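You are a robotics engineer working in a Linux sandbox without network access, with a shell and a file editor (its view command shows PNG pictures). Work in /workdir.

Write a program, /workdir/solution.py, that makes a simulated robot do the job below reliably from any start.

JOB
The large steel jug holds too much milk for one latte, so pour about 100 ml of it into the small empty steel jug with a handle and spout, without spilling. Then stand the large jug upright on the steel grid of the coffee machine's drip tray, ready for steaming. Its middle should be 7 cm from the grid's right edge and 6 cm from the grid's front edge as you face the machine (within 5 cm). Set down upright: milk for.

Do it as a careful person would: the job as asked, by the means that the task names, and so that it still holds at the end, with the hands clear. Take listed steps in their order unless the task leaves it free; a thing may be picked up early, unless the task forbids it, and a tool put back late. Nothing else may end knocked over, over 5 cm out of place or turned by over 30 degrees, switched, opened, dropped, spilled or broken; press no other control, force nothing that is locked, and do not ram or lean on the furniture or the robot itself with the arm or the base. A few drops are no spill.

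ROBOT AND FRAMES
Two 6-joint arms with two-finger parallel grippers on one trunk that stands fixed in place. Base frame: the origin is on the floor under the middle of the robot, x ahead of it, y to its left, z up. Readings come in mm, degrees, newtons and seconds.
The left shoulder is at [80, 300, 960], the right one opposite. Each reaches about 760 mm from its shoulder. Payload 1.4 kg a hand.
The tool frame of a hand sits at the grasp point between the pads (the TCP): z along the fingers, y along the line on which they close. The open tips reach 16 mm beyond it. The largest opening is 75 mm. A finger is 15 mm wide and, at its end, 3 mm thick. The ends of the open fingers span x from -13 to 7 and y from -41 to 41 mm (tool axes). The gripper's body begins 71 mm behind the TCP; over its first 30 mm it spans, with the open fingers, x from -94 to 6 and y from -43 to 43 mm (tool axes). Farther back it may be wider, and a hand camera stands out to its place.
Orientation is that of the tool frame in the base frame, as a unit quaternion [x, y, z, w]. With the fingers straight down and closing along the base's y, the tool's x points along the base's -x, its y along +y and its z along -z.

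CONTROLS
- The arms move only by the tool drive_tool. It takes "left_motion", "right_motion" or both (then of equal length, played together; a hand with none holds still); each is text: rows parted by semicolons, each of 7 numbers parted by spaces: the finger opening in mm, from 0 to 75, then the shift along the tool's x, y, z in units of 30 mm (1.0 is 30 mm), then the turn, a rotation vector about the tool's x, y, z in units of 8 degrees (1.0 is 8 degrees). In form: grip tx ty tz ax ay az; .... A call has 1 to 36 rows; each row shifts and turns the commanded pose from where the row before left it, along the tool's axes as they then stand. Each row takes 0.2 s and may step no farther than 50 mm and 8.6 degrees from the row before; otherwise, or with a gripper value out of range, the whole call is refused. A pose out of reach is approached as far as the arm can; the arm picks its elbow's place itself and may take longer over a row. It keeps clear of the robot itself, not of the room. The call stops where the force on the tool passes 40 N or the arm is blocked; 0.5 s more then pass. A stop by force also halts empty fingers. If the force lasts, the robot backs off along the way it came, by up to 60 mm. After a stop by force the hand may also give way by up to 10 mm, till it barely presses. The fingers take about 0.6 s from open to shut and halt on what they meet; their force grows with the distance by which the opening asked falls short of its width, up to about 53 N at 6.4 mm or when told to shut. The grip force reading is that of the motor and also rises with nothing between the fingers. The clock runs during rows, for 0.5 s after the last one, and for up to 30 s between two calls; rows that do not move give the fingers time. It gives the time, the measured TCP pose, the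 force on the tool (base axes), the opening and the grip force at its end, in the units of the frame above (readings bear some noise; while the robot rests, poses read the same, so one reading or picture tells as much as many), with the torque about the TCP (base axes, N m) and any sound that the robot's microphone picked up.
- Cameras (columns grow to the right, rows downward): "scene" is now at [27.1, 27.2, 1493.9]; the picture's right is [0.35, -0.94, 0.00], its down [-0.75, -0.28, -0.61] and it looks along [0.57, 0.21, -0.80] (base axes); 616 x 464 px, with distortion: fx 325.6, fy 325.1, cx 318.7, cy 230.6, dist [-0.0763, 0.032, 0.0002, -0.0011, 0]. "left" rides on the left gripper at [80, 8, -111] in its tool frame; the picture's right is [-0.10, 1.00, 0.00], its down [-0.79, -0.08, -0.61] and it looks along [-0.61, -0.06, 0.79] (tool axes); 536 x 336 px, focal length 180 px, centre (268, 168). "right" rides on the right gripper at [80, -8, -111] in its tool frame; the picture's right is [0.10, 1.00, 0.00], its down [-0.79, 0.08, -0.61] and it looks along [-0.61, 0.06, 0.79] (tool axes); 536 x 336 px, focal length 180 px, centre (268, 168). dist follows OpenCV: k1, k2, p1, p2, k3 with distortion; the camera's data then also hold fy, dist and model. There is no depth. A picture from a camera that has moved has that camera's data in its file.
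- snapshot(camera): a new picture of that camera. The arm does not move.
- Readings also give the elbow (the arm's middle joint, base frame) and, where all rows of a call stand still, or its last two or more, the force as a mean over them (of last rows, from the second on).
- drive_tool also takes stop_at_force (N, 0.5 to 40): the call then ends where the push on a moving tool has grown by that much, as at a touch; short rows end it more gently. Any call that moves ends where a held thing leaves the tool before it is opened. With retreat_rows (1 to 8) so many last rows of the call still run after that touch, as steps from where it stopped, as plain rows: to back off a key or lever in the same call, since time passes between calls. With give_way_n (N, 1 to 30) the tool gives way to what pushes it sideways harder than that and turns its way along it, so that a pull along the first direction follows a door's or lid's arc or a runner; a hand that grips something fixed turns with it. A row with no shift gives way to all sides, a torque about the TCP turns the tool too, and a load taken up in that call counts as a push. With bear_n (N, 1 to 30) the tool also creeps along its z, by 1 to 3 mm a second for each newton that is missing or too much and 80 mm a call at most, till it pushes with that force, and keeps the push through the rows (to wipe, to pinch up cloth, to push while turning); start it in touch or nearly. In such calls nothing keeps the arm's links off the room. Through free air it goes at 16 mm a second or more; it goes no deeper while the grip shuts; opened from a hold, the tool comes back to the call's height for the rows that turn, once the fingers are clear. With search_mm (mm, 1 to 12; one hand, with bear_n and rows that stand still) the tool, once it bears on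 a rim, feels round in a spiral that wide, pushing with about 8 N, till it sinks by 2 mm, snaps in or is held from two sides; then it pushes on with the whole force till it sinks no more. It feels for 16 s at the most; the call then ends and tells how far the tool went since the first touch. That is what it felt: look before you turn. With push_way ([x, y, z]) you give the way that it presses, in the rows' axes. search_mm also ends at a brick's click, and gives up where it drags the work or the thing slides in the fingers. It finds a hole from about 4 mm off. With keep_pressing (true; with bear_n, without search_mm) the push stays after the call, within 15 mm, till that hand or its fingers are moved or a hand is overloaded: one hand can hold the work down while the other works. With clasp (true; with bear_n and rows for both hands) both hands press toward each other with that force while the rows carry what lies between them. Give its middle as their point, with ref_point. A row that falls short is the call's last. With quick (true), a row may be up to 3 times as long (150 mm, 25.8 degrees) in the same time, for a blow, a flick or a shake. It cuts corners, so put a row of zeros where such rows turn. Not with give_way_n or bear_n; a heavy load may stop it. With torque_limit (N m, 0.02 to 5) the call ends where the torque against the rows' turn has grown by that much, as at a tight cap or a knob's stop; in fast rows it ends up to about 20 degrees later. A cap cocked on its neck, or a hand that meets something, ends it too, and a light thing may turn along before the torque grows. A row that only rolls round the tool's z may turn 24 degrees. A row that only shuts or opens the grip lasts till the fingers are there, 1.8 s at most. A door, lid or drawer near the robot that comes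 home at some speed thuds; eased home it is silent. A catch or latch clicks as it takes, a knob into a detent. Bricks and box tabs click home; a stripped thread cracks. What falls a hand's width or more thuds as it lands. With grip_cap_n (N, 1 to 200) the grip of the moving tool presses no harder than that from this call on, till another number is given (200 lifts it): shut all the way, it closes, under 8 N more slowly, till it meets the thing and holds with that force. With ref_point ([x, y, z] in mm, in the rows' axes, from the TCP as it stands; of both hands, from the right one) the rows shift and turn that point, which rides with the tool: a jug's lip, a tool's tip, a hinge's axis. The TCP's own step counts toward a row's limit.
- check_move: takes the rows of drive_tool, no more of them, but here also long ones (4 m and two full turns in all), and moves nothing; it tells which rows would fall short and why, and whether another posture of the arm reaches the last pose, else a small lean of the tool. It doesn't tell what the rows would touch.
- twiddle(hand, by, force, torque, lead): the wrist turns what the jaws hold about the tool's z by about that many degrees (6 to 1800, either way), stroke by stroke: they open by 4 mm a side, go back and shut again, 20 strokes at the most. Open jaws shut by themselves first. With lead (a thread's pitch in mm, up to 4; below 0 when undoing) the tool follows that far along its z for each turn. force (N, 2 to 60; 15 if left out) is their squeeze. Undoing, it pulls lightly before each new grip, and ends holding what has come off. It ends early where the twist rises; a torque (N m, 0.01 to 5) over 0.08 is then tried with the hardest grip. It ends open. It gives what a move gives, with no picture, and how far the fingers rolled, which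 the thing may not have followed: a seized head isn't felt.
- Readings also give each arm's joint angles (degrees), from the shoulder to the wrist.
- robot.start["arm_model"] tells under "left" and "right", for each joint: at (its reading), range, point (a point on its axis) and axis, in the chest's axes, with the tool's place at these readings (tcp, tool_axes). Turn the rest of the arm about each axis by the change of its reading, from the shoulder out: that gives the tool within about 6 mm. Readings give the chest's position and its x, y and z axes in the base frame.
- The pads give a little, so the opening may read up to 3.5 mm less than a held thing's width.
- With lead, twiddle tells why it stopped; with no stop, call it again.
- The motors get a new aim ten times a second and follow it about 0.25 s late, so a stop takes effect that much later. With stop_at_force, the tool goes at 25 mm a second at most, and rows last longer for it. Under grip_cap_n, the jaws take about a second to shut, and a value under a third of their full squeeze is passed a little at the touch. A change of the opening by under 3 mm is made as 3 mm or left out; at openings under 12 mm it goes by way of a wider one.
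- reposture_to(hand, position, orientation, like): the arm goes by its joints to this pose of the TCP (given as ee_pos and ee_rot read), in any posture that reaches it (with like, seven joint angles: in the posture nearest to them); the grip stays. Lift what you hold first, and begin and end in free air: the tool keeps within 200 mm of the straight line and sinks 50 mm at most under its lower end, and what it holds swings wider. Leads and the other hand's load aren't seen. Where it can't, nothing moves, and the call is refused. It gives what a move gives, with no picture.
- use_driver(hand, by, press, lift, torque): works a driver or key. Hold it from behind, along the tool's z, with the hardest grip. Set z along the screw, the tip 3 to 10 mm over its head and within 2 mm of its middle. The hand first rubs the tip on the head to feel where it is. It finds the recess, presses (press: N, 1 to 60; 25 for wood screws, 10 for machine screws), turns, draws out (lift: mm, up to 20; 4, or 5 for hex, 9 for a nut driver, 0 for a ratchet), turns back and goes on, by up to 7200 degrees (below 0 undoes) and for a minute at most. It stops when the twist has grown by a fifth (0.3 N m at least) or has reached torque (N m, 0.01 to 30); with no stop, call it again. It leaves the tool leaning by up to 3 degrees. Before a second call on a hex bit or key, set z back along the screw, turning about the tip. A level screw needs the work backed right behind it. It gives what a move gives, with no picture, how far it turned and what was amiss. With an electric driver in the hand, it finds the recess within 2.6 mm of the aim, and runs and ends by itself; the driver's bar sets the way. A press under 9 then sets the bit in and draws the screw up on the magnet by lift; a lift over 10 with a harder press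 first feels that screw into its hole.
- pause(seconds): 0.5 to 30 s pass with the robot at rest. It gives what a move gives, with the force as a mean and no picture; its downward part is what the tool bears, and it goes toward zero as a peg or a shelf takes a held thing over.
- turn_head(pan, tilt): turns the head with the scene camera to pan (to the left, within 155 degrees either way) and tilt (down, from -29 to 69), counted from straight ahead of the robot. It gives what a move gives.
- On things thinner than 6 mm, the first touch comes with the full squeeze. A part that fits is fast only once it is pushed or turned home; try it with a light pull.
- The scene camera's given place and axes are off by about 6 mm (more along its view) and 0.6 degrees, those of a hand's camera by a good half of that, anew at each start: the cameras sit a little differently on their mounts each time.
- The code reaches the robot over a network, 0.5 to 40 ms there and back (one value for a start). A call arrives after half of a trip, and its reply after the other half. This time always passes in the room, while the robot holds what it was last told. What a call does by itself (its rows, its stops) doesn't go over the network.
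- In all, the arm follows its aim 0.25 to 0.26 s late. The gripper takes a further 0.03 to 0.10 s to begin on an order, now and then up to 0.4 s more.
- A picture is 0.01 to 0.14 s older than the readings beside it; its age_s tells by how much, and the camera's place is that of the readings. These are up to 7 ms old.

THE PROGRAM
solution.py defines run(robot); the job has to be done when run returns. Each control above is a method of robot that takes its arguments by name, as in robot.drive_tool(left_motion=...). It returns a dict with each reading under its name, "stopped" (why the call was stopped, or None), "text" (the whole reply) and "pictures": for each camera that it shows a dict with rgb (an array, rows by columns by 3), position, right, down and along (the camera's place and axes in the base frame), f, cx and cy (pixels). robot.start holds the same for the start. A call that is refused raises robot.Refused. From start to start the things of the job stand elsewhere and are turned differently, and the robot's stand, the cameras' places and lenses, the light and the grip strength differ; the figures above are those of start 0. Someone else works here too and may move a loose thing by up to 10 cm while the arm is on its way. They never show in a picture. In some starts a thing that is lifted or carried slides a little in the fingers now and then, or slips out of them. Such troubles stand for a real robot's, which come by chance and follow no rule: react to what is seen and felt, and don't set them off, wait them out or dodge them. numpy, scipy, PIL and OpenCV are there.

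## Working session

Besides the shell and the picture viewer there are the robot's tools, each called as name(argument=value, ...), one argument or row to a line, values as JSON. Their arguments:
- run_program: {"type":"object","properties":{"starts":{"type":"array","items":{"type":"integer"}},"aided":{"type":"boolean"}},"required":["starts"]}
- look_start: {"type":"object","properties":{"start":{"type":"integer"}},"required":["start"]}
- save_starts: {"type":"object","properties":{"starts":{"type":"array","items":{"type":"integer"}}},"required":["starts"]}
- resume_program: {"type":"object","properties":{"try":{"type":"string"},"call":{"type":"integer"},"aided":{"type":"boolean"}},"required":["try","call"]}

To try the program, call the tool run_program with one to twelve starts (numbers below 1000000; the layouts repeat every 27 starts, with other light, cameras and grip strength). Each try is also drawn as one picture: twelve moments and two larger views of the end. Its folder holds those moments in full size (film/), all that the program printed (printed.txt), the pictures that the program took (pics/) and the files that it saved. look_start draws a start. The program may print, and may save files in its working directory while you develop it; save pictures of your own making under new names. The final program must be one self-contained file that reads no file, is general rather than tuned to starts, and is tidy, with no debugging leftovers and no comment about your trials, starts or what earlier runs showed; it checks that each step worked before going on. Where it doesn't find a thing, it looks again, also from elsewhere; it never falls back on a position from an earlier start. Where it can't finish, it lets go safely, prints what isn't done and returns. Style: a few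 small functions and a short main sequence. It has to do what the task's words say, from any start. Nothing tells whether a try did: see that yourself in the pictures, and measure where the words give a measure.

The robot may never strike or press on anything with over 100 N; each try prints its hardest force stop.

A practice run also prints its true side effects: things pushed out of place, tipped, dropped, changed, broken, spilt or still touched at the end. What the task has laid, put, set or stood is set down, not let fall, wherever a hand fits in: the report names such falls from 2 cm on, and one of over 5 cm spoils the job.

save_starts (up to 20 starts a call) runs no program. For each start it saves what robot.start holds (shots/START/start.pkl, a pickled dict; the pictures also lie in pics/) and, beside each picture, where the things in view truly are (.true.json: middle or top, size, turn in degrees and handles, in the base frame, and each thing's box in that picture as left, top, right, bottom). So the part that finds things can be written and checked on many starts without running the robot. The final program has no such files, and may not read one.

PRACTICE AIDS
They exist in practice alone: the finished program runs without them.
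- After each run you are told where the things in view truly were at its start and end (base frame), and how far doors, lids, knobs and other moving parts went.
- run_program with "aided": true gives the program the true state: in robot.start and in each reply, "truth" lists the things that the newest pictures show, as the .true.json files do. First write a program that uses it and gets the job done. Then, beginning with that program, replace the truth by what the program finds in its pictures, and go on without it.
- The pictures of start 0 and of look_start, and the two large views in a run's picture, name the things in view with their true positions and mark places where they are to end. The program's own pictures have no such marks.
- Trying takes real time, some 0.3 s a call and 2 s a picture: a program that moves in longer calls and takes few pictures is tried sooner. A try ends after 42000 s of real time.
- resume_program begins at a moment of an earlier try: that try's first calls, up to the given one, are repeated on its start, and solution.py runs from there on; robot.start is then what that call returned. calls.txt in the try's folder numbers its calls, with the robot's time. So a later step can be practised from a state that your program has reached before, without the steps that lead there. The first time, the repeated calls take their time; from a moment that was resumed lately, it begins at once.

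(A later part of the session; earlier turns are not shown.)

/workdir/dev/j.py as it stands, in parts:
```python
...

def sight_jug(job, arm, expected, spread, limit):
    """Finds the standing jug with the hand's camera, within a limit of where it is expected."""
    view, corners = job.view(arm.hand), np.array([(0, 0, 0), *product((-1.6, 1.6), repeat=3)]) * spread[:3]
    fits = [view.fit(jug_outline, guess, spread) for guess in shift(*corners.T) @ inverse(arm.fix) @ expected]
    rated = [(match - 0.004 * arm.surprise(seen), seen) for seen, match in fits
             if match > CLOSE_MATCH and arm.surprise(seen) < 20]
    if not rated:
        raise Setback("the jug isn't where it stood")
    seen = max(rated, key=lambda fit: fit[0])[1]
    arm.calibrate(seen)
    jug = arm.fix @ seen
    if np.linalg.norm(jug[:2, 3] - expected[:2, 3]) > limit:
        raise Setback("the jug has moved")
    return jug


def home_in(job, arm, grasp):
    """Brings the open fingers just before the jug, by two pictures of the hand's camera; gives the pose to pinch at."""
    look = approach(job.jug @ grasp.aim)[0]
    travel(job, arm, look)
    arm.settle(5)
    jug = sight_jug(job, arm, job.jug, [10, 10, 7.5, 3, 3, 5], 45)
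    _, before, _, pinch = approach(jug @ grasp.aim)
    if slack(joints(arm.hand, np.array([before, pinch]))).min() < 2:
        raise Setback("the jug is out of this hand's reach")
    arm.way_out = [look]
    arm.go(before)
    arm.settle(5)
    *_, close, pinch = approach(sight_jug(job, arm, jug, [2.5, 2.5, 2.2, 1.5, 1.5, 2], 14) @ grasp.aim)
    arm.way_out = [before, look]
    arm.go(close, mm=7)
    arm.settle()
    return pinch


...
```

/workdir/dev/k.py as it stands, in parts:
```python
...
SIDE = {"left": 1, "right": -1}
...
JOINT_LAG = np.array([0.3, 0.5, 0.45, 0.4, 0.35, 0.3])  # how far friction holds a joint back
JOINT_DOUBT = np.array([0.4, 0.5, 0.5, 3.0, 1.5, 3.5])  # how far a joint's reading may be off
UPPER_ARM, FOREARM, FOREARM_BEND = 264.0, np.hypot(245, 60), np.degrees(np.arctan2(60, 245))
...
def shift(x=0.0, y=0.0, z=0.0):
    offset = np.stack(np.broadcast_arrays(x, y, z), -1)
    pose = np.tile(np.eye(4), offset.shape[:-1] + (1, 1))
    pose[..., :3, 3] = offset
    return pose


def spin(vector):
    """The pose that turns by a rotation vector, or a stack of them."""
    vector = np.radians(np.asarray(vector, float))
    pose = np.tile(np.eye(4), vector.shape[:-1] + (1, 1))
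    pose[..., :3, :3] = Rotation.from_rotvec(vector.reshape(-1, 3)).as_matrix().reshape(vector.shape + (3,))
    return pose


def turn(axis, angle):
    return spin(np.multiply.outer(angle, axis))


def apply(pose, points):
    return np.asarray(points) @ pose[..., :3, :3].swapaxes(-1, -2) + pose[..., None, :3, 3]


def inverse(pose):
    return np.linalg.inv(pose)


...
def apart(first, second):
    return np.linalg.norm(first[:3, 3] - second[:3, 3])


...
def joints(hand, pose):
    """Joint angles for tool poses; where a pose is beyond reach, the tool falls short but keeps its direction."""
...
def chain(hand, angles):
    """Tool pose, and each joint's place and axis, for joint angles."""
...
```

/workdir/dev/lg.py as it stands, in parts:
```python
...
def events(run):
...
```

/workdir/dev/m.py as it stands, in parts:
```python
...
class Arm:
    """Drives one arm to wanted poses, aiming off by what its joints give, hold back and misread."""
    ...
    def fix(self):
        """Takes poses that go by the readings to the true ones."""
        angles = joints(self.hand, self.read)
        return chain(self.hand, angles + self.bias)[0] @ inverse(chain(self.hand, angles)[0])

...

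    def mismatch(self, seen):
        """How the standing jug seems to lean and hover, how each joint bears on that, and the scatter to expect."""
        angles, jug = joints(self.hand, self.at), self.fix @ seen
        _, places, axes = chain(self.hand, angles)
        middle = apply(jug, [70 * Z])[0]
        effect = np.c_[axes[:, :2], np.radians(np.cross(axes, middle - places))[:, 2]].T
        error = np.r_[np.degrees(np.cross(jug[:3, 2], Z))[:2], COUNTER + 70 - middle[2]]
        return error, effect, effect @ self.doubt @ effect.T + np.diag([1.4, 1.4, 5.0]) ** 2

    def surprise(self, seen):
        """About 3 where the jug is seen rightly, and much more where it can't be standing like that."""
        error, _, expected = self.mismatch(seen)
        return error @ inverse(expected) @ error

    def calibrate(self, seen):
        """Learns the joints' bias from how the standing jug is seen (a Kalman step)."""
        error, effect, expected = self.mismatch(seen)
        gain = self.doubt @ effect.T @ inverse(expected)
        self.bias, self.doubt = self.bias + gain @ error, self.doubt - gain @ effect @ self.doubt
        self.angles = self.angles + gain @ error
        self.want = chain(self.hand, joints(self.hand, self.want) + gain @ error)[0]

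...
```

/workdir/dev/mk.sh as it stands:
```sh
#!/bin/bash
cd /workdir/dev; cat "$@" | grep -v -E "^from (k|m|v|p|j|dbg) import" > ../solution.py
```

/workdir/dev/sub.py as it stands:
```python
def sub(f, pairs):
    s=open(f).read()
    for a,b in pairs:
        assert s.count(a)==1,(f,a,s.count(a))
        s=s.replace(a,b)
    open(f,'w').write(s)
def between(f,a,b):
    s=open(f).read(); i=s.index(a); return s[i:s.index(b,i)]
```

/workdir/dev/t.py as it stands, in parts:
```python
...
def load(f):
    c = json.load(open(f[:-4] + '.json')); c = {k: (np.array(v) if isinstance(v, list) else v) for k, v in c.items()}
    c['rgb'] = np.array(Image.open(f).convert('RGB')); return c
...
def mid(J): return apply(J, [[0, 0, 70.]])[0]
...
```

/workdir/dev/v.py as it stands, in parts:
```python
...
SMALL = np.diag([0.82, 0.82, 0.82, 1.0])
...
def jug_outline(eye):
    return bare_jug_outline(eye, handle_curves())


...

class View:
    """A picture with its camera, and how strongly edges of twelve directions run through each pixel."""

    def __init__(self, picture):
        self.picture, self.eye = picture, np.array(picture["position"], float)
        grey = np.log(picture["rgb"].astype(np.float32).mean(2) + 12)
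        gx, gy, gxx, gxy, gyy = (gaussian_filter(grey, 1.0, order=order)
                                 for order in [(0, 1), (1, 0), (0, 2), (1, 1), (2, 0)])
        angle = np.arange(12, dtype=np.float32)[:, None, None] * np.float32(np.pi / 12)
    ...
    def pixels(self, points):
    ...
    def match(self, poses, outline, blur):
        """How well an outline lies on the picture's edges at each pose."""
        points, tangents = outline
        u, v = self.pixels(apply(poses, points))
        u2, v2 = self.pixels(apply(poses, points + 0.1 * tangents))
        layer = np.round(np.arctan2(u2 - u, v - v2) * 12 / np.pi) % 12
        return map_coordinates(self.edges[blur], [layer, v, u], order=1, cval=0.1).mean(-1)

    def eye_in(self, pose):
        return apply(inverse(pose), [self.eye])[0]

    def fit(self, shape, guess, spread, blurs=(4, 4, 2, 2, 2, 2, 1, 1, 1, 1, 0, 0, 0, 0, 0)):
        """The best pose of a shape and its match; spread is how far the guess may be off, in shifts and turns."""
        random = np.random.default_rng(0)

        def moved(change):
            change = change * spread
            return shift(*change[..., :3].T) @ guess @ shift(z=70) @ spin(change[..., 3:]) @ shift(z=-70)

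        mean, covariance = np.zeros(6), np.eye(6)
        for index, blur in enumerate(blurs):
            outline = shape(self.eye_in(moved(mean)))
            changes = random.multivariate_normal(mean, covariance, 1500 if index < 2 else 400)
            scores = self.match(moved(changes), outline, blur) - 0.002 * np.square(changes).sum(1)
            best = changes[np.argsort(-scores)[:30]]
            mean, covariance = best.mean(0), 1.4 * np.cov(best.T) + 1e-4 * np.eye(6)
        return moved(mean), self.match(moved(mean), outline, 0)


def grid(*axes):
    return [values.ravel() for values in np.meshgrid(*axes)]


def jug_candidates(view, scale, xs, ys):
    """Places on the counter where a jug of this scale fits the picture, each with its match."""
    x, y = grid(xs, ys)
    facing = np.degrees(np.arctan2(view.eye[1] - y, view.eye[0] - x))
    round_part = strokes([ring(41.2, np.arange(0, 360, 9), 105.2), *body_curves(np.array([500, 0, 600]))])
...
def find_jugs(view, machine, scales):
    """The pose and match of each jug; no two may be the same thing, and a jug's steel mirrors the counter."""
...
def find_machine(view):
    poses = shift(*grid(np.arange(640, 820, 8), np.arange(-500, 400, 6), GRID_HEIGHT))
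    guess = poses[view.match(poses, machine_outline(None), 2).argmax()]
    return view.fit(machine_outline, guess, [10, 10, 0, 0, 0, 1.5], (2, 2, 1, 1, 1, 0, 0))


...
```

```bash
cd /workdir/dev; cat ov.py; python lg.py 091_start126 | grep -E "^0(10|26)_r" | cut -c1-140; cat > ov2.py <<'E'
from t import *
import sys
from lg import events
from PIL import Image, ImageDraw
run='../runs/'+sys.argv[1]; ims=[]; last=None
for e,f,m,tr in events(run):
    if not f or os.path.basename(f)[:3] not in sys.argv[2:]: continue
    if e['call']=='<fit' and (last is None or e['match']>last['match']): last=e
    if e['call']=='<calibrate':
        v=View(load(f)); im=Image.open(f).convert('RGB').resize((1072,672)); d=ImageDraw.Draw(im)
        for u,w in zip(*v.pixels(last['pts'])): d.ellipse([2*u,2*w,2*u+2,2*w+2],fill='red')
        ims.append(im); last=None
c=Image.new('RGB',(1072,672*len(ims)))
for i,im in enumerate(ims): c.paste(im,(0,672*i))
c.save('/tmp/a.png')
E
cat t.py; python ov2.py 091_start126 010 026
```

```text
from lg import *
# overlay fits: ov.py RUN picnumbers
run=sys.argv[1]; want=sys.argv[2:]; ims=[]
for e,f,m,tr in events('../runs/'+run):
    if e['call']=='<fit' and os.path.basename(f)[:3] in want and e['shape']!='machine_outline':
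        pic=load(f); v=View(pic); P=e['pts']
        if 'scene' in f: ims+= [draw(pic,[P[:1]],400,130,project(pic,mid(e['pose'])[None])[0]),draw(pic,[P],400,130,project(pic,mid(e['pose'])[None])[0])]
        else: ims+=[np.array(Image.fromarray(draw(pic,[P],1.5,536,(268,268)))[:504] if 0 else draw(pic,[P],1.5,536,(268,268))[:504])]
montage(ims,4 if 'scene' in f and ims[0].shape[1]<500 else 2,1)
010_r jug_ m 0.27 d [-10.  26.  20.] [-1.  7. -6.] [449.  74. 974.] 128 7.6 
010_r jug_ m 0.21 d [  4.  19. -10.] [-4. -3. -3.] [445.  54. 934.] 131 5.3 
010_r jug_ m 0.24 d [ 5.  9. 14.] [-4.  3.  1.] [447.  42. 981.] 135 4.9 
010_r jug_ m 0.16 d [-1.  3. 12.] [-5. -1.  0.] [440.  69. 955.] 134 5.5 
010_r jug_ m 0.25 d [ 6. 10.  8.] [-1.  7. -5.] [449.  74. 974.] 130 7.4 
010_r jug_ m 0.18 d [-22.  -1.  10.] [-3. -2. -0.] [451.  33. 954.] 134 3.6 
010_r jug_ m 0.22 d [-23.   4.  17.] [-1.  2.  2.] [450.  37. 984.] 136 1.8 
010_r jug_ m 0.21 d [-28. -12.  -6.] [-4. -3. -3.] [445.  55. 938.] 132 5.3 
010_r jug_ m 0.27 d [-26.  10.   8.] [-1.  8. -6.] [449.  75. 974.] 128 7.7 
026_r jug_ m 0.25 d [-26.   6.  -8.] [-2.  2.  2.] [436.  74. 962.] 120 8.9 
026_r jug_ m 0.25 d [-10.  22.   4.] [-2.  2.  2.] [436.  74. 962.] 120 8.9 
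026_r jug_ m 0.36 d [-13.  29.  16.] [-2. -3. -0.] [432.  82. 999.] 117 6.3 
026_r jug_ m 0.25 d [-10.  -8.   5.] [-2. -1. -5.] [436.  77. 963.] 113 7.0 
026_r jug_ m 0.36 d [-13.  -2.  16.] [-2. -3. -1.] [432.  83. 999.] 117 6.2 
026_r jug_ m 0.26 d [-42.  23.   4.] [-1.  1.  2.] [435.  74. 962.] 120 7.9 
026_r jug_ m 0.22 d [-42.   1.  -5.] [1. 0. 2.] [435.  53. 977.] 120 6.3 
026_r jug_ m 0.26 d [-42.  -9.   3.] [-1.  1.  2.] [435.  75. 961.] 120 7.8 
026_r jug_ m 0.35 d [-45.  -2.  15.] [-2. -3. -1.] [433.  83. 998.] 117 6.1 
from v import *
from dbg import *
import json, glob, os
from PIL import Image
from mont import montage
def load(f):
    c = json.load(open(f[:-4] + '.json')); c = {k: (np.array(v) if isinstance(v, list) else v) for k, v in c.items()}
    c['rgb'] = np.array(Image.open(f).convert('RGB')); return c
def rd(r, h):
    T = shift(*r[h + '_ee_pos']); T[:3, :3] = Rotation.from_quat(r[h + '_ee_rot']).as_matrix(); return T
def shots(run):
    """(picture file, snapshot reply, last move reply)"""
    L = pickle.load(open(run + '/log.pkl', 'rb')); fs = sorted(f for f in glob.glob(run + '/pics/*.png') if not os.path.basename(f).startswith('000')); out = []; last = None
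    for e in L:
        if e['call'] == 'snapshot': out.append((fs[len(out)], e['r'], last))
        elif 'left_ee_pos' in e['r']: last = e['r']
    return out
def draw(pic, ptsets, z=4, size=None, centre=None, gamma=.8):
    us = [project(pic, p) for p in ptsets]; u = np.vstack(us)
    if size is None: size = int((u.max(0) - u.min(0)).max() + 24)
    c = (((u.min(0) + u.max(0)) / 2 if centre is None else np.array(centre)) - size / 2).astype(int)
    if z > 20: z = z / size
    im = np.array(Image.fromarray(pic['rgb']).crop((*c, *(c + size))).point(lambda v: 255 * (v / 255) ** gamma).resize((int(size * z), int(size * z)), Image.BICUBIC))
    for uu, col in zip(us, [(255, 0, 0), (0, 255, 0), (0, 120, 255), (255, 255, 0)] * 5):
        for q in (uu - c + .5) * z - .5: cv2.circle(im, tuple(int(a) for a in q * 8), 9, col, -1, cv2.LINE_AA, 3)
    return im
def rv(A): return np.degrees(Rotation.from_matrix(A[:3, :3]).as_rotvec())
def mid(J): return apply(J, [[0, 0, 70.]])[0]
def project(pic, p):
    v = View.__new__(View); v.picture = pic; v.eye = np.array(pic['position'], float); return np.stack(v.pixels(p), -1)
def ol(view, shape, T): return apply(T, shape(view.eye_in(T))[0])
def yaw_of(T): return np.degrees(np.arctan2(T[1, 0], T[0, 0]))
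def truth(s): return dict(truth=json.load(open(f'/workdir/shots/{s % 27}/pics/000_scene.true.json'))['things'])
```

View /tmp/a.png

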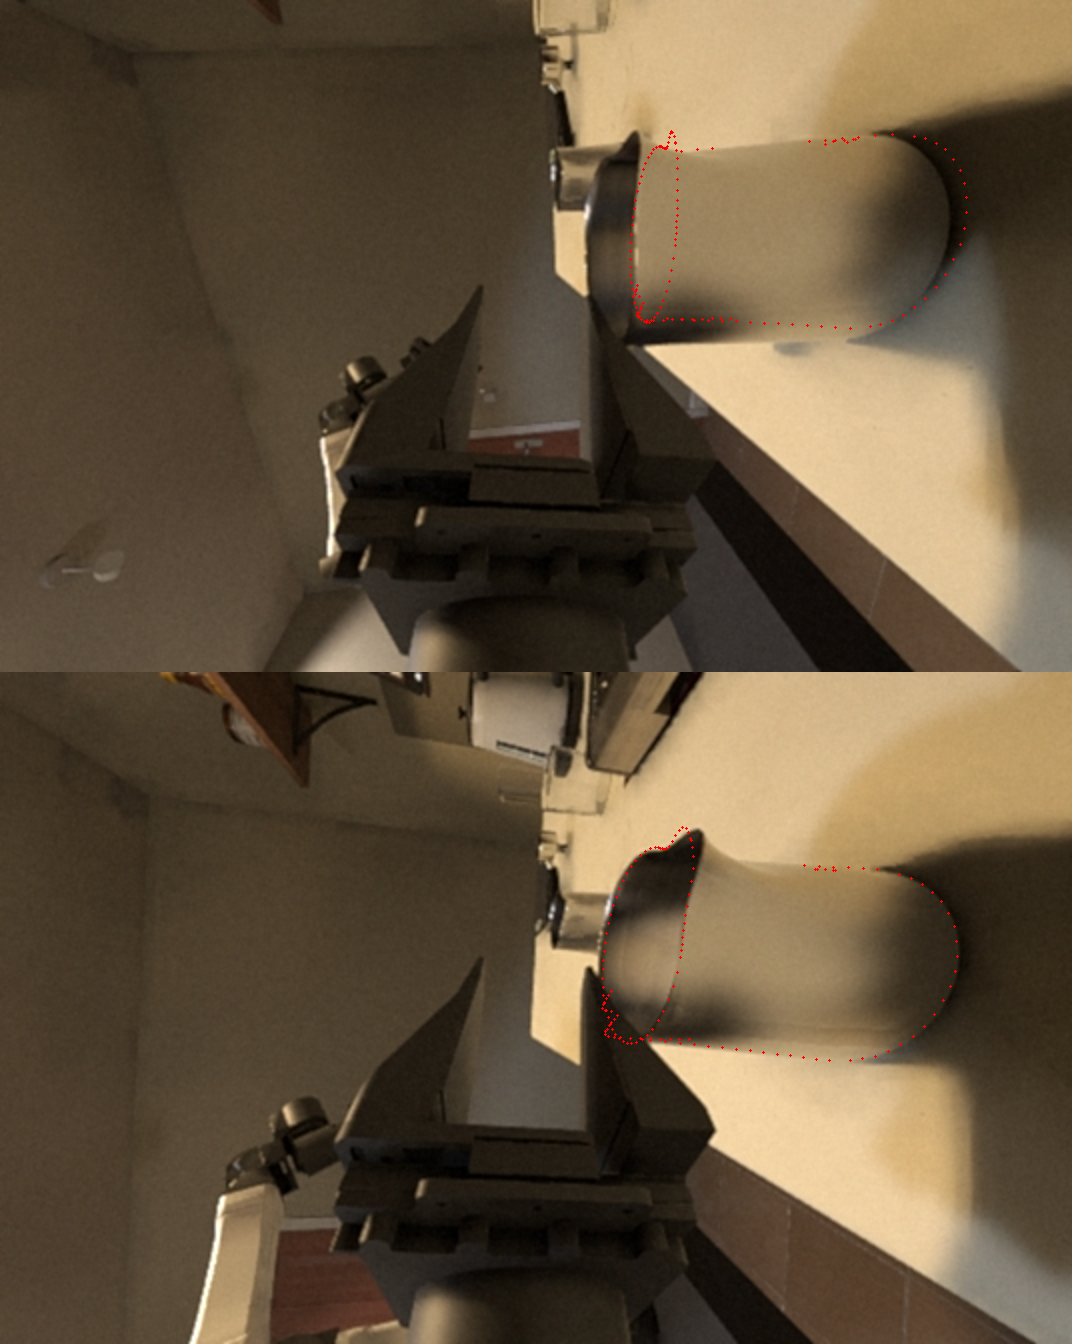

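```bash
cd /workdir/dev; cat sur.py | head -40; nproc; cat > wide.py <<'E'
from t import *
from j import *
import sys, time
from multiprocessing import Pool
CAM={h:None for h in SIDE}
def tool_of(pic,h):
    s=SIDE[h]; C=np.eye(4); C[:3,:3]=Rotation.from_matrix(np.array([[-.1*s,1,0],[-.79,-.08*s,-.61],[-.61,-.06*s,.79]]).T).as_matrix(); C[:3,3]=[80,8*s,-111]
    W=np.eye(4); W[:3,:3]=Rotation.from_matrix(np.array([pic['right'],pic['down'],pic['along']]).T).as_matrix(); W[:3,3]=pic['position']
    return W@inverse(C)
def fake(T,h):
    class R: start={h+'_ee_pos':T[:3,3],h+'_ee_rot':Rotation.from_matrix(T[:3,:3]).as_quat(),h+'_opening':42}
    return Arm(R,h)
def cases(runs):
    out=[]
    for run in runs:
        fs=sorted(f for f in glob.glob(run+'/pics/*.png') if not os.path.basename(f).startswith('000'))
        for a,b in zip(fs,fs[1:]):
            if 'scene' in a and 'scene' not in b and b!=fs[-1]: out.append((a,b))
    return out
def work(c):
    a,b=c; h='left' if 'left' in b else 'right'; v=View(load(a)); M,_=find_machine(v); J=find_jugs(v,M,[SMALL,np.eye(4)])[1][0]
    pic=load(b); T=tool_of(pic,h); v=View(pic); rng=np.random.default_rng(1); q=joints(h,T); fits=[]
    for k in range(50):
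        bias=rng.normal(size=6)*JOINT_DOUBT*1.2; fix=chain(h,q+bias)[0]@inverse(chain(h,q)[0])
        fits.append(v.fit(jug_outline,shift(*rng.normal(size=2)*10)@inverse(fix)@J,[8,8,5,2,2,5]))
    fits.sort(key=lambda f:-f[1])
    return dict(f=b,h=h,J=J,T=T,fits=fits)
if __name__=='__main__':
    cs=cases(sys.argv[2:]); print(len(cs))
    with Pool(os.cpu_count()) as p: R=p.map(work,cs,1)
    pickle.dump(R,open(sys.argv[1],'wb'))
    for r in R:
        arm=fake(r['T'],r['h']); S,m=r['fits'][0]; su=arm.surprise(S); err=arm.mismatch(S)[0]; arm.calibrate(S)
        other=[f for f in r['fits'] if np.linalg.norm(mid(f[0])-mid(S))>12]
        print(r['f'][8:20],r['f'][26:31],'m %.2f'%m,'hits',50-len(other),'2nd %.2f'%(other[0][1] if other else 0),'sur %.0f'%su,err,arm.bias,(mid(arm.fix@S)-mid(r['J'])).round())
E
time OMP_NUM_THREADS=1 timeout 560 python wide.py /tmp/w1.pkl ../runs/09[01]_start126
```

```text
from t import *
import sys, m
class R: pass
for run in sys.argv[1:]:
    L=pickle.load(open(run+'/log.pkl','rb')); arms={}; o=run[8:]+':'
    for e in L:
        c=e['call']
        if 'r' in e and 'left_ee_pos' in e['r']: last=e['r']
        if c=='snapshot': cam=e['kw']['camera']; fits=[]
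        if c=='<fit': fits.append(e)
        if c=='>calibrate':
            r=R(); r.start=last; a=arms.setdefault(cam,m.Arm(r,cam)); a.reply=last
            f=max(fits,key=lambda f:f['match']-.004*a.surprise(f['pose'])); o+=' %s%.0f/%.0f'%(cam[0],a.surprise(f['pose']),100*f['match'])
            if a.surprise(f['pose'])<25: a.calibrate(f['pose'])
    print(o)
2
7
090_start126 010_r m 0.37 hits 1 2nd 0.33 sur 7 [ -1.8   8.9 -44.5] [ 0.   0.4  0.3  6.1 -0.   3.7] [-31.   3.   6.]
090_start126 026_r m 0.36 hits 2 2nd 0.31 sur 10 [ -1.2   4.9 -42.8] [0.  0.5 0.4 5.  0.  3.2] [-26.   5.   8.]
090_start126 042_l m 0.43 hits 21 2nd 0.42 sur 5 [  1.2  -1.9 -12.6] [0.  0.2 0.2 1.2 0.  0.3] [-7. -7.  5.]
090_start126 076_l m 0.43 hits 34 2nd 0.37 sur 5 [ -1.   -1.7 -12.5] [ 0.   0.3  0.2  0.   0.  -1.4] [-5. -3.  6.]
091_start126 010_r m 0.37 hits 1 2nd 0.33 sur 7 [ -1.8   8.9 -44.5] [ 0.   0.4  0.3  6.1 -0.   3.7] [-31.   3.   6.]
091_start126 026_r m 0.36 hits 1 2nd 0.31 sur 10 [ -0.9   5.1 -42.9] [0.  0.5 0.4 4.9 0.  3.5] [-27.   5.   9.]
091_start126 042_l m 0.43 hits 31 2nd 0.41 sur 4 [  1.1  -1.7 -10.8] [0.  0.2 0.2 0.9 0.  0.1] [-5. -5.  5.]
real	0m41.878s
user	1m11.663s
sys	0m1.208s
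```

```bash
cd /workdir/dev; cat > wide2.py <<'E'
from wide import *
def prep(c):
    a,b=c; h='left' if 'left' in b else 'right'; v=View(load(a)); M,_=find_machine(v); Js=find_jugs(v,M,[SMALL,np.eye(4)]); J=Js[1][0]
    pic=load(b); T=tool_of(pic,h)
    if not 90<apart(T,shift(z=94)@J)<190: return None
    v=View(pic); arm=fake(T,h); spread=[10,10,7.5,3,3,5]
    corners=np.array([(0,0,0),*product((-1.6,1.6),repeat=3)])*spread[:3]
    old=[v.fit(jug_outline,g,spread) for g in shift(*corners.T)@J]
    return dict(f=b,h=h,J=J,T=T,old=old)
if __name__=='__main__':
    cs=cases(sys.argv[2:]); print(len(cs))
    with Pool(2) as p: R=[r for r in p.map(prep,cs,1) if r]
    pickle.dump(R,open(sys.argv[1],'wb')); print(len(R))
E
ls -d ../runs/0[1-6]* | tr '\n' ' ' | sed 's#../runs/##g; s/_start/:/g'; time OMP_NUM_THREADS=1 timeout 570 python wide2.py looks.pkl ../runs/064* ../runs/07[89]* ../runs/080* ../runs/090* ../runs/091*
```

```text
010:22 011:3 012:3 013:1 013:22 013:3 014:1 014:12 014:14 014:6 015:0 015:11 015:13 015:2 015:4 015:5 016:11 017:11 018:11 019:11 020:11 021:11 022:11 023:11 024:22 025:11 026:11 027:11 028:11 029:0 030:11 031:11 032:11 033:11 034:11 035:11 036:11 037:10 037:3 037:5 037:7 037:8 037:9 038:8 039:10 040:11 041:19 041:22 041:6 042:22 042:6 043:22 043:6 044:22 045:6 046:6 047:8 048:10 049:15 049:16 049:17 049:18 049:20 049:9 050:15 051:15 052:15 053:15 054:16 055:16 056:17 057:17 058:18 059:18 060:20 061:20 062:9 063:9 064:102 064:104 064:105 064:106 064:107 065:106 065:107 066:106 067:106 068:106 069:106 88
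88
real	2m40.190s
user	5m6.177s
sys	0m8.806s
```

```bash
cd /workdir/dev; cat > wide3.py <<'E'
from wide import *
DOUBT=np.array([0.4,0.5,0.5,3.0,2.5,3.5])
def guesses(h,T,J,n,rng):
    q=joints(h,T); u=rng.uniform(-2.4,2.4,(n,9))
    true=chain(h,q+u[:,:6]*DOUBT)[0]
    return chain(h,q)[0]@inverse(true)@shift(6*u[:,6],6*u[:,7])@J@turn(Z,2*u[:,8])
def search(v,poses,J,blur,count,spread,blurs):
    outline=jug_outline(v.eye_in(J)); outline=[o[::2] for o in outline]
    scores=np.concatenate([v.match(p,outline,blur) for p in np.array_split(poses,20)]); middles=apply(poses,[70*Z])[:,0]; fits=[]
    for _ in range(count):
        k=scores.argmax(); scores[np.linalg.norm(middles-middles[k],axis=1)<10]=-1
        fits.append(v.fit(jug_outline,poses[k],spread,blurs))
    return fits
B1=(2,2,2,1,1,1,1,0,0,0,0,0); B2=(4,2,2,2,2,1,1,1,0,0,0,0)
CONF={'a':(40000,2,10,[3,3,2,1.5,1.5,3],B1),'b':(40000,4,10,[4,4,3,2,2,3],B1),'c':(80000,1,10,[3,3,2,1.5,1.5,3],B1[2:])}
def work(r):
    v=View(load(r['f']))
    for i,(k,(n,*c)) in enumerate(CONF.items()):
        t=time.time(); r[k]=search(v,guesses(r['h'],r['T'],r['J'],n,np.random.default_rng(i)),r['J'],*c); r[k+'t']=time.time()-t
    return r
if __name__=='__main__':
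    R=pickle.load(open('looks.pkl','rb'))
    with Pool(2) as p: R=p.map(work,R,1)
    pickle.dump(R,open('looks3.pkl','wb'))
E
cat > wide4.py <<'E'
from wide import *
R=pickle.load(open(sys.argv[1],'rb')); K=sys.argv[2:]; bad={k:0 for k in K}; ms=[]; su=[]; ds=[]
for r in R:
    arm=fake(r['T'],r['h']); top={k:max(r[k],key=lambda f:f[1]-.004*arm.surprise(f[0])) for k in K}
    S,m=max(top.values(),key=lambda f:f[1]-.004*arm.surprise(f[0])); ms.append(m); su.append(arm.surprise(S))
    d={k:np.linalg.norm(apply(top[k][0],[(50,0,94)])-apply(S,[(50,0,94)])) for k in K}
    for k in K: bad[k]+=int(d[k]>8)
    if max(d.values())>8: print(r['f'][8:20],r['f'][26:31],'sur %.0f'%arm.surprise(S),*['%s %.2f/%.0f/s%.0f'%(k,top[k][1],d[k],arm.surprise(top[k][0])) for k in K])
    arm.calibrate(S); ds.append(np.linalg.norm((arm.fix@S-r['J'])[:2,3]))
print(bad,[np.mean([r.get(k+'t',0) for r in R]) for k in K]); print((100*np.sort(ms)[:12]).round(),np.sort(su)[-8:],np.sort(ds)[-10:])
E
time OMP_NUM_THREADS=1 timeout 570 python wide3.py; python wide4.py looks3.pkl old a b c
```

```text
064_start104 010_r sur 6 old 0.41/0/s6 a 0.36/22/s5 b 0.39/12/s4 c 0.39/15/s5
064_start107 009_l sur 2 old 0.41/0/s2 a 0.40/2/s4 b 0.40/1/s3 c 0.41/9/s4
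064_start107 023_l sur 2 old 0.43/1/s3 a 0.38/10/s2 b 0.43/0/s2 c 0.43/1/s3
064_start107 052_r sur 1 old 0.37/10/s0 a 0.37/9/s1 b 0.37/10/s0 c 0.38/0/s1
079_start119 010_r sur 3 old 0.40/10/s2 a 0.40/8/s3 b 0.41/0/s3 c 0.41/2/s3
090_start126 010_r sur 9 old 0.24/23/s3 a 0.40/2/s10 b 0.40/4/s9 c 0.40/0/s9
090_start126 026_r sur 10 old 0.32/34/s7 a 0.31/33/s6 b 0.35/0/s10 c 0.35/1/s9
091_start126 010_r sur 9 old 0.24/23/s3 a 0.40/2/s10 b 0.40/4/s9 c 0.40/0/s9
091_start126 026_r sur 9 old 0.36/3/s10 a 0.31/32/s6 b 0.36/0/s9 c 0.31/9/s6
{'old': 5, 'a': 6, 'b': 2, 'c': 3} [np.float64(0.0), np.float64(1.9790132506327196), np.float64(1.9756613861430774), np.float64(2.391834630207582)]
[35. 36. 36. 36. 37. 38. 38. 38. 38. 38. 39. 39.] [4.9 4.9 5.1 6.4 8.5 8.5 9.  9.5] [26.4 27.7 30.1 31.1 31.1 34.  35.9 36.3 41.9 42.9]
real	4m43.200s
user	9m9.447s
sys	0m8.772s
```

```bash
cd /workdir/dev; python - <<'E'
from sub import *
sub('v.py',[(between('v.py','    def fit(self','def grid('),'''    def fit(self, shape, guess, spread, blurs=(4, 4, 2, 2, 2, 2, 1, 1, 1, 1, 0, 0, 0, 0, 0)):
        """The best pose of a shape and its match; spread is how far the guess may be off, in shifts and turns."""
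        random, mean, covariance = np.random.default_rng(0), np.zeros(6), np.eye(6)
        for index, blur in enumerate(blurs):
            outline = shape(self.eye_in(moved(guess, mean * spread)))
            changes = random.multivariate_normal(mean, covariance, 1500 if index < 2 else 400)
            scores = self.match(moved(guess, changes * spread), outline, blur) - 0.002 * np.square(changes).sum(1)
            best = changes[np.argsort(-scores)[:30]]
            mean, covariance = best.mean(0), 1.4 * np.cov(best.T) + 1e-4 * np.eye(6)
        pose = moved(guess, mean * spread)
        return pose, self.match(pose, outline, 0)

    def candidates(self, shape, guess, bounds):
        """The distinct poses, within some shifts and turns of a guess, at which a shape roughly fits."""
        changes = np.random.default_rng(0).uniform(-1, 1, (60000, 6)) * bounds
        poses, outline = moved(guess, changes), [part[::2] for part in shape(self.eye_in(guess))]
        scores = np.concatenate([self.match(batch, outline, 4) for batch in np.split(poses, 30)])
        for _ in range(12):
            peak = scores.argmax()
            scores[np.linalg.norm((changes - changes[peak])[:, :3], axis=1) < 0.3 * bounds[0]] = -1
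            yield poses[peak]


'''),('class View:','''def moved(pose, change):
    """The pose shifted along the base's axes and turned about a jug's middle."""
    return shift(*change[..., :3].T) @ pose @ shift(z=70) @ spin(change[..., 3:]) @ shift(z=-70)


class View:''')])
E
cat > wide5.py <<'E'
from wide import *
def work(r):
    v=View(load(r['f'])); arm=fake(r['T'],r['h']); t=time.time()
    r['d']=[v.fit(jug_outline,g,[6,6,5,3,3,5]) for g in v.candidates(jug_outline,r['J'],[40,40,55,8,8,5])]; r['dt']=time.time()-t
    S=max(r['d'],key=lambda f:f[1]-.004*arm.surprise(f[0]))[0]
    r['e']=[v.fit(jug_outline,g,[4,4,3,2.5,2.5,4],(2,2,2,1,1,1,1,0,0,0,0,0)) for g in v.candidates(jug_outline,r['J'],[40,40,55,8,8,5])]
    return r
if __name__=='__main__':
    R=pickle.load(open('looks3.pkl','rb'))
    with Pool(2) as p: R=p.map(work,R,1)
    pickle.dump(R,open('looks5.pkl','wb'))
E
time OMP_NUM_THREADS=1 timeout 570 python wide5.py; python wide4.py looks5.pkl old b c d e
```

```text
064_start104 010_r sur 6 old 0.41/1/s6 b 0.39/11/s4 c 0.39/14/s5 d 0.41/0/s6 e 0.41/0/s6
064_start107 009_l sur 2 old 0.41/11/s2 b 0.40/10/s3 c 0.41/4/s4 d 0.42/0/s2 e 0.42/8/s2
064_start107 052_r sur 1 old 0.37/10/s0 b 0.37/10/s0 c 0.38/0/s1 d 0.37/10/s0 e 0.37/10/s0
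078_start110 071_l sur 5 old 0.43/0/s5 b 0.43/0/s5 c 0.42/1/s2 d 0.41/10/s3 e 0.41/11/s2
078_start111 038_l sur 2 old 0.39/1/s3 b 0.39/3/s3 c 0.39/0/s2 d 0.37/7/s2 e 0.37/8/s1
078_start111 101_l sur 1 old 0.41/0/s2 b 0.41/0/s1 c 0.40/0/s2 d 0.44/67/s91 e 0.43/24/s87
078_start116 069_l sur 2 old 0.36/2/s2 b 0.36/0/s2 c 0.36/0/s2 d 0.33/20/s3 e 0.36/1/s3
078_start121 180_r sur 1 old 0.40/0/s1 b 0.39/0/s1 c 0.39/1/s1 d 0.31/33/s27 e 0.31/34/s33
078_start121 191_r sur 2 old 0.38/2/s3 b 0.38/0/s2 c 0.38/4/s3 d 0.32/45/s62 e 0.29/49/s20
079_start119 010_r sur 3 old 0.40/10/s2 b 0.41/0/s3 c 0.41/2/s3 d 0.40/9/s2 e 0.40/8/s3
090_start125 045_l sur 3 old 0.44/0/s3 b 0.44/0/s3 c 0.43/0/s3 d 0.43/11/s1 e 0.44/0/s3
090_start126 010_r sur 10 old 0.24/24/s3 b 0.40/3/s9 c 0.40/4/s9 d 0.41/0/s10 e 0.41/0/s10
090_start126 026_r sur 10 old 0.32/38/s7 b 0.35/8/s10 c 0.35/8/s9 d 0.38/0/s10 e 0.38/1/s10
090_start128 084_l sur 1 old 0.45/1/s1 b 0.45/0/s1 c 0.45/0/s1 d 0.44/1/s2 e 0.44/9/s1
091_start126 010_r sur 10 old 0.24/24/s3 b 0.40/3/s9 c 0.40/4/s9 d 0.41/0/s10 e 0.41/0/s10
091_start126 026_r sur 10 old 0.36/6/s10 b 0.36/6/s9 c 0.31/11/s6 d 0.37/0/s10 e 0.36/6/s9
{'old': 6, 'b': 3, 'c': 3, 'd': 8, 'e': 8} [np.float64(0.0), np.float64(1.9756613861430774), np.float64(2.391834630207582), np.float64(3.083694642240351), np.float64(0.0)]
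[36. 36. 37. 37. 38. 38. 38. 38. 38. 38. 39. 39.] [ 4.8  4.9  5.1  6.   9.7  9.8  9.8 10. ] [26.4 29.4 29.4 31.  31.9 34.4 35.9 36.2 42.9 43.3]
real	4m21.148s
user	8m17.669s
sys	0m9.209s
```

```bash
cd /workdir/dev; python sur.py ../runs/07[89]* ../runs/091*
```

```text
078_start108: l2/46 l2/42 r2/45 r0/39 l0/45 l1/38
078_start109: r1/45 r2/46 l5/47 l1/43 r3/46 r3/37 r3/47 r2/38
078_start110: r3/47 r2/45 r4/45 r3/42 l4/43 l2/34
078_start111: r4/45 r1/41 l3/39 l3/34 l1/41 l1/32
078_start116: l4/40 l3/40 r2/44 r1/39 l0/36 l1/33
078_start121: r1/42 r1/36 l3/38 l3/33 r3/44 r2/36 l1/40 l1/30 r1/39 r120/33 r85/34 r137/35 l1/38 l1/32 r1/37 r1/31
079_start112: l1/47 l1/43 r1/44 r1/37 l1/46 l0/37
079_start113: r2/43 r1/40 l3/46 l1/34
079_start114: r4/42 r2/39 l5/45 l1/35
079_start115: l1/47 l0/43 r8/44 r1/38 l2/48 l1/37
079_start119: r2/40 r1/34 l3/48 l1/36
079_start148: r1/42 r1/38 l1/40 l1/34 r2/41 r2/37
091_start126: r3/24 r14/36 l4/43 l2/35
091_start128: r2/41 r1/37 l2/46 l1/39
091_start129: r1/47 r2/40 l2/43 l1/37 l2/41 l0/34
```

```bash
cd /workdir/dev; diff bak090/v.py v.py | head -5; diff bak090/m.py m.py; diff bak090/j.py j.py; diff bak090/k.py k.py; diff bak090/p.py p.py; md5sum ../solution.py; ./mk.sh bak090/{k,v,p,m,j}.py; md5sum ../solution.py
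```

```text
98a99,103
> def moved(pose, change):
>     """The pose shifted along the base's axes and turned about a jug's middle."""
>     return shift(*change[..., :3].T) @ pose @ shift(z=70) @ spin(change[..., 3:]) @ shift(z=-70)
> 
3f6afef0ae8b3e8dd5f64fd077c8e75a  ../solution.py
428f4b3332413f83dd0f10675c56e197  ../solution.py
```

```bash
cd /workdir/dev; cp bak090/v.py v.py; python - <<'E'
from sub import *
sub('v.py',[('''        return moved(mean), self.match(moved(mean), outline, 0)
''','''        return moved(mean), self.match(moved(mean), outline, 0)

    def promising(self, outline, poses, count):
        """The best of many poses of a jug by a rough match, no two of them close together."""
        scores = np.concatenate([self.match(batch, outline, 4) for batch in np.array_split(poses, 40)])
        middles = apply(poses, [70 * Z])[:, 0]
        for _ in range(count):
            peak = scores.argmax()
            scores[np.linalg.norm(middles - middles[peak], axis=1) < 10] = -1
            yield poses[peak]
''')])
sub('k.py',[('[0.4, 0.5, 0.5, 3.0, 1.5, 3.5]','[0.4, 0.5, 0.5, 3.0, 2.5, 3.5]')])
sub('m.py',[('''    def mismatch(self''','''    def appearances(self, jug, scatter):
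        """Many poses at which the hand's camera may see the jug, given the doubt about the joints and its place."""
        draws = np.random.default_rng(0).uniform(-2.5, 2.5, (9, 40000))
        angles = joints(self.hand, self.read)
        truly = chain(self.hand, angles + self.bias + (np.linalg.cholesky(self.doubt) @ draws[:6]).T)[0]
        return chain(self.hand, angles)[0] @ inverse(truly) @ shift(*scatter * draws[6:8]) @ jug @ turn(Z, 2 * draws[8])

    def mismatch(self''')])
sub('j.py',[(between('j.py','def sight_jug(','    rated = '),'''def sight_jug(job, arm, expected, spread, limit):
    """Finds the standing jug with the hand's camera, within a limit of where it is expected."""
    view, likeliest = job.view(arm.hand), inverse(arm.fix) @ expected
    guesses = view.promising(jug_outline(view.eye_in(likeliest)), arm.appearances(expected, spread[0]), 12)
    fits = [view.fit(jug_outline, guess, spread) for guess in [likeliest, *guesses]]
'''),('''    jug = sight_jug(job, arm, job.jug, [10, 10, 7.5, 3, 3, 5], 45)''','''    arm.doubt = np.diag(JOINT_DOUBT ** 2)
    jug = sight_jug(job, arm, job.jug, [6, 6, 5, 3, 3, 5], 55)''')])
E
cat > wide6.py <<'E'
from wide import *
def look(v,arm,expected,spread,r,key):
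    l=inverse(arm.fix)@expected; t=time.time()
    r[key]=[v.fit(jug_outline,g,spread) for g in [l,*v.promising(jug_outline(v.eye_in(l)),arm.appearances(expected,spread[0]),12)]]; r[key+'t']=time.time()-t
    return pick(arm,r[key])
def pick(arm,fits): return max(fits,key=lambda f:f[1]-.004*arm.surprise(f[0]))
def work(r):
    v=View(load(r['f'])); arm=fake(r['T'],r['h'])
    S,m=look(v,arm,r['J'],[6,6,5,3,3,5],r,'g'); arm.calibrate(S); jug=arm.fix@S
    fs=sorted(glob.glob(os.path.dirname(r['f'])+'/*.png')); f2=fs[fs.index(r['f'])+1]
    if r['h'] in f2:
        pic=load(f2); v=View(pic); arm.reply=fake(tool_of(pic,r['h']),r['h']).reply; spread=[2.5,2.5,2.2,1.5,1.5,2]
        N,n=look(v,arm,jug,spread,r,'g2')
        corners=np.array([(0,0,0),*product((-1.6,1.6),repeat=3)])*spread[:3]
        O,o=pick(arm,[v.fit(jug_outline,g,spread) for g in shift(*corners.T)@inverse(arm.fix)@jug])
        P=lambda J:apply(J,[(50,0,94)])[0]
        r['second']=[n,o,arm.surprise(N),np.linalg.norm(P(N)-P(O)),np.linalg.norm(P(arm.fix@N)-P(jug)),np.linalg.norm(P(arm.fix@O)-P(jug))]
    return r
if __name__=='__main__':
    R=pickle.load(open('looks5.pkl','rb'))
    with Pool(2) as p: R=p.map(work,R,1)
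    pickle.dump(R,open('looks6.pkl','wb'))
E
OMP_NUM_THREADS=1 python wide6.py; python wide4.py looks6.pkl old b c d g | grep -v -E "g 0...\/[0-7]\/"; python - <<'E'
import pickle,numpy as np
np.set_printoptions(precision=2,suppress=True,linewidth=200)
R=[r for r in pickle.load(open('/workdir/dev/looks6.pkl','rb')) if 'second' in r]; A=np.array([r['second'] for r in R])
print(np.percentile(A,[0,5,50,95,100],axis=0))
for r in R:
    if r['second'][3]>5 or r['second'][0]<.31: print(r['f'][8:31],np.array(r['second']))
E
```

```text
064_start104 010_r sur 6 old 0.41/1/s6 b 0.39/11/s4 c 0.39/14/s5 d 0.41/0/s6 g 0.39/10/s4
064_start107 009_l sur 2 old 0.41/11/s2 b 0.40/10/s3 c 0.41/4/s4 d 0.42/0/s2 g 0.41/10/s2
090_start125 045_l sur 3 old 0.44/0/s3 b 0.44/0/s3 c 0.43/0/s3 d 0.43/11/s1 g 0.43/11/s1
{'old': 6, 'b': 3, 'c': 3, 'd': 8, 'g': 3} [np.float64(0.0), np.float64(1.9756613861430774), np.float64(2.391834630207582), np.float64(3.083694642240351), np.float64(3.4112303311174568)]
[36. 36. 37. 37. 38. 38. 38. 38. 38. 38. 39. 39.] [ 4.5  4.8  5.3  6.   9.4  9.4  9.7 10. ] [26.4 29.1 29.1 31.  31.9 34.4 35.9 36.2 43.  43.3]
[[ 0.28  0.28  0.07  0.    0.61  1.52]
 [ 0.32  0.32  0.18  0.08  2.19  2.19]
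 [ 0.37  0.37  1.14  0.94  5.84  5.8 ]
 [ 0.43  0.43  2.74  4.16 13.33 11.74]
 [ 0.45  0.45  3.96 11.6  19.15 13.39]]
064_start105/pics/067_l [ 0.34  0.35  2.05  6.32 18.8  12.76]
064_start106/pics/038_l [ 0.32  0.32  0.72  6.92 13.38  6.5 ]
078_start121/pics/156_l [ 0.31  0.31  0.95  0.2  11.24 11.07]
078_start121/pics/191_r [0.28 0.28 1.78 2.71 5.16 7.44]
090_start125/pics/045_l [ 0.37  0.33  2.75 11.6  19.15  9.1 ]
091_start129/pics/165_l [ 0.33  0.34  1.73  5.07 12.32  7.42]grep: warning: stray \ before /
grep: warning: stray \ before /
```

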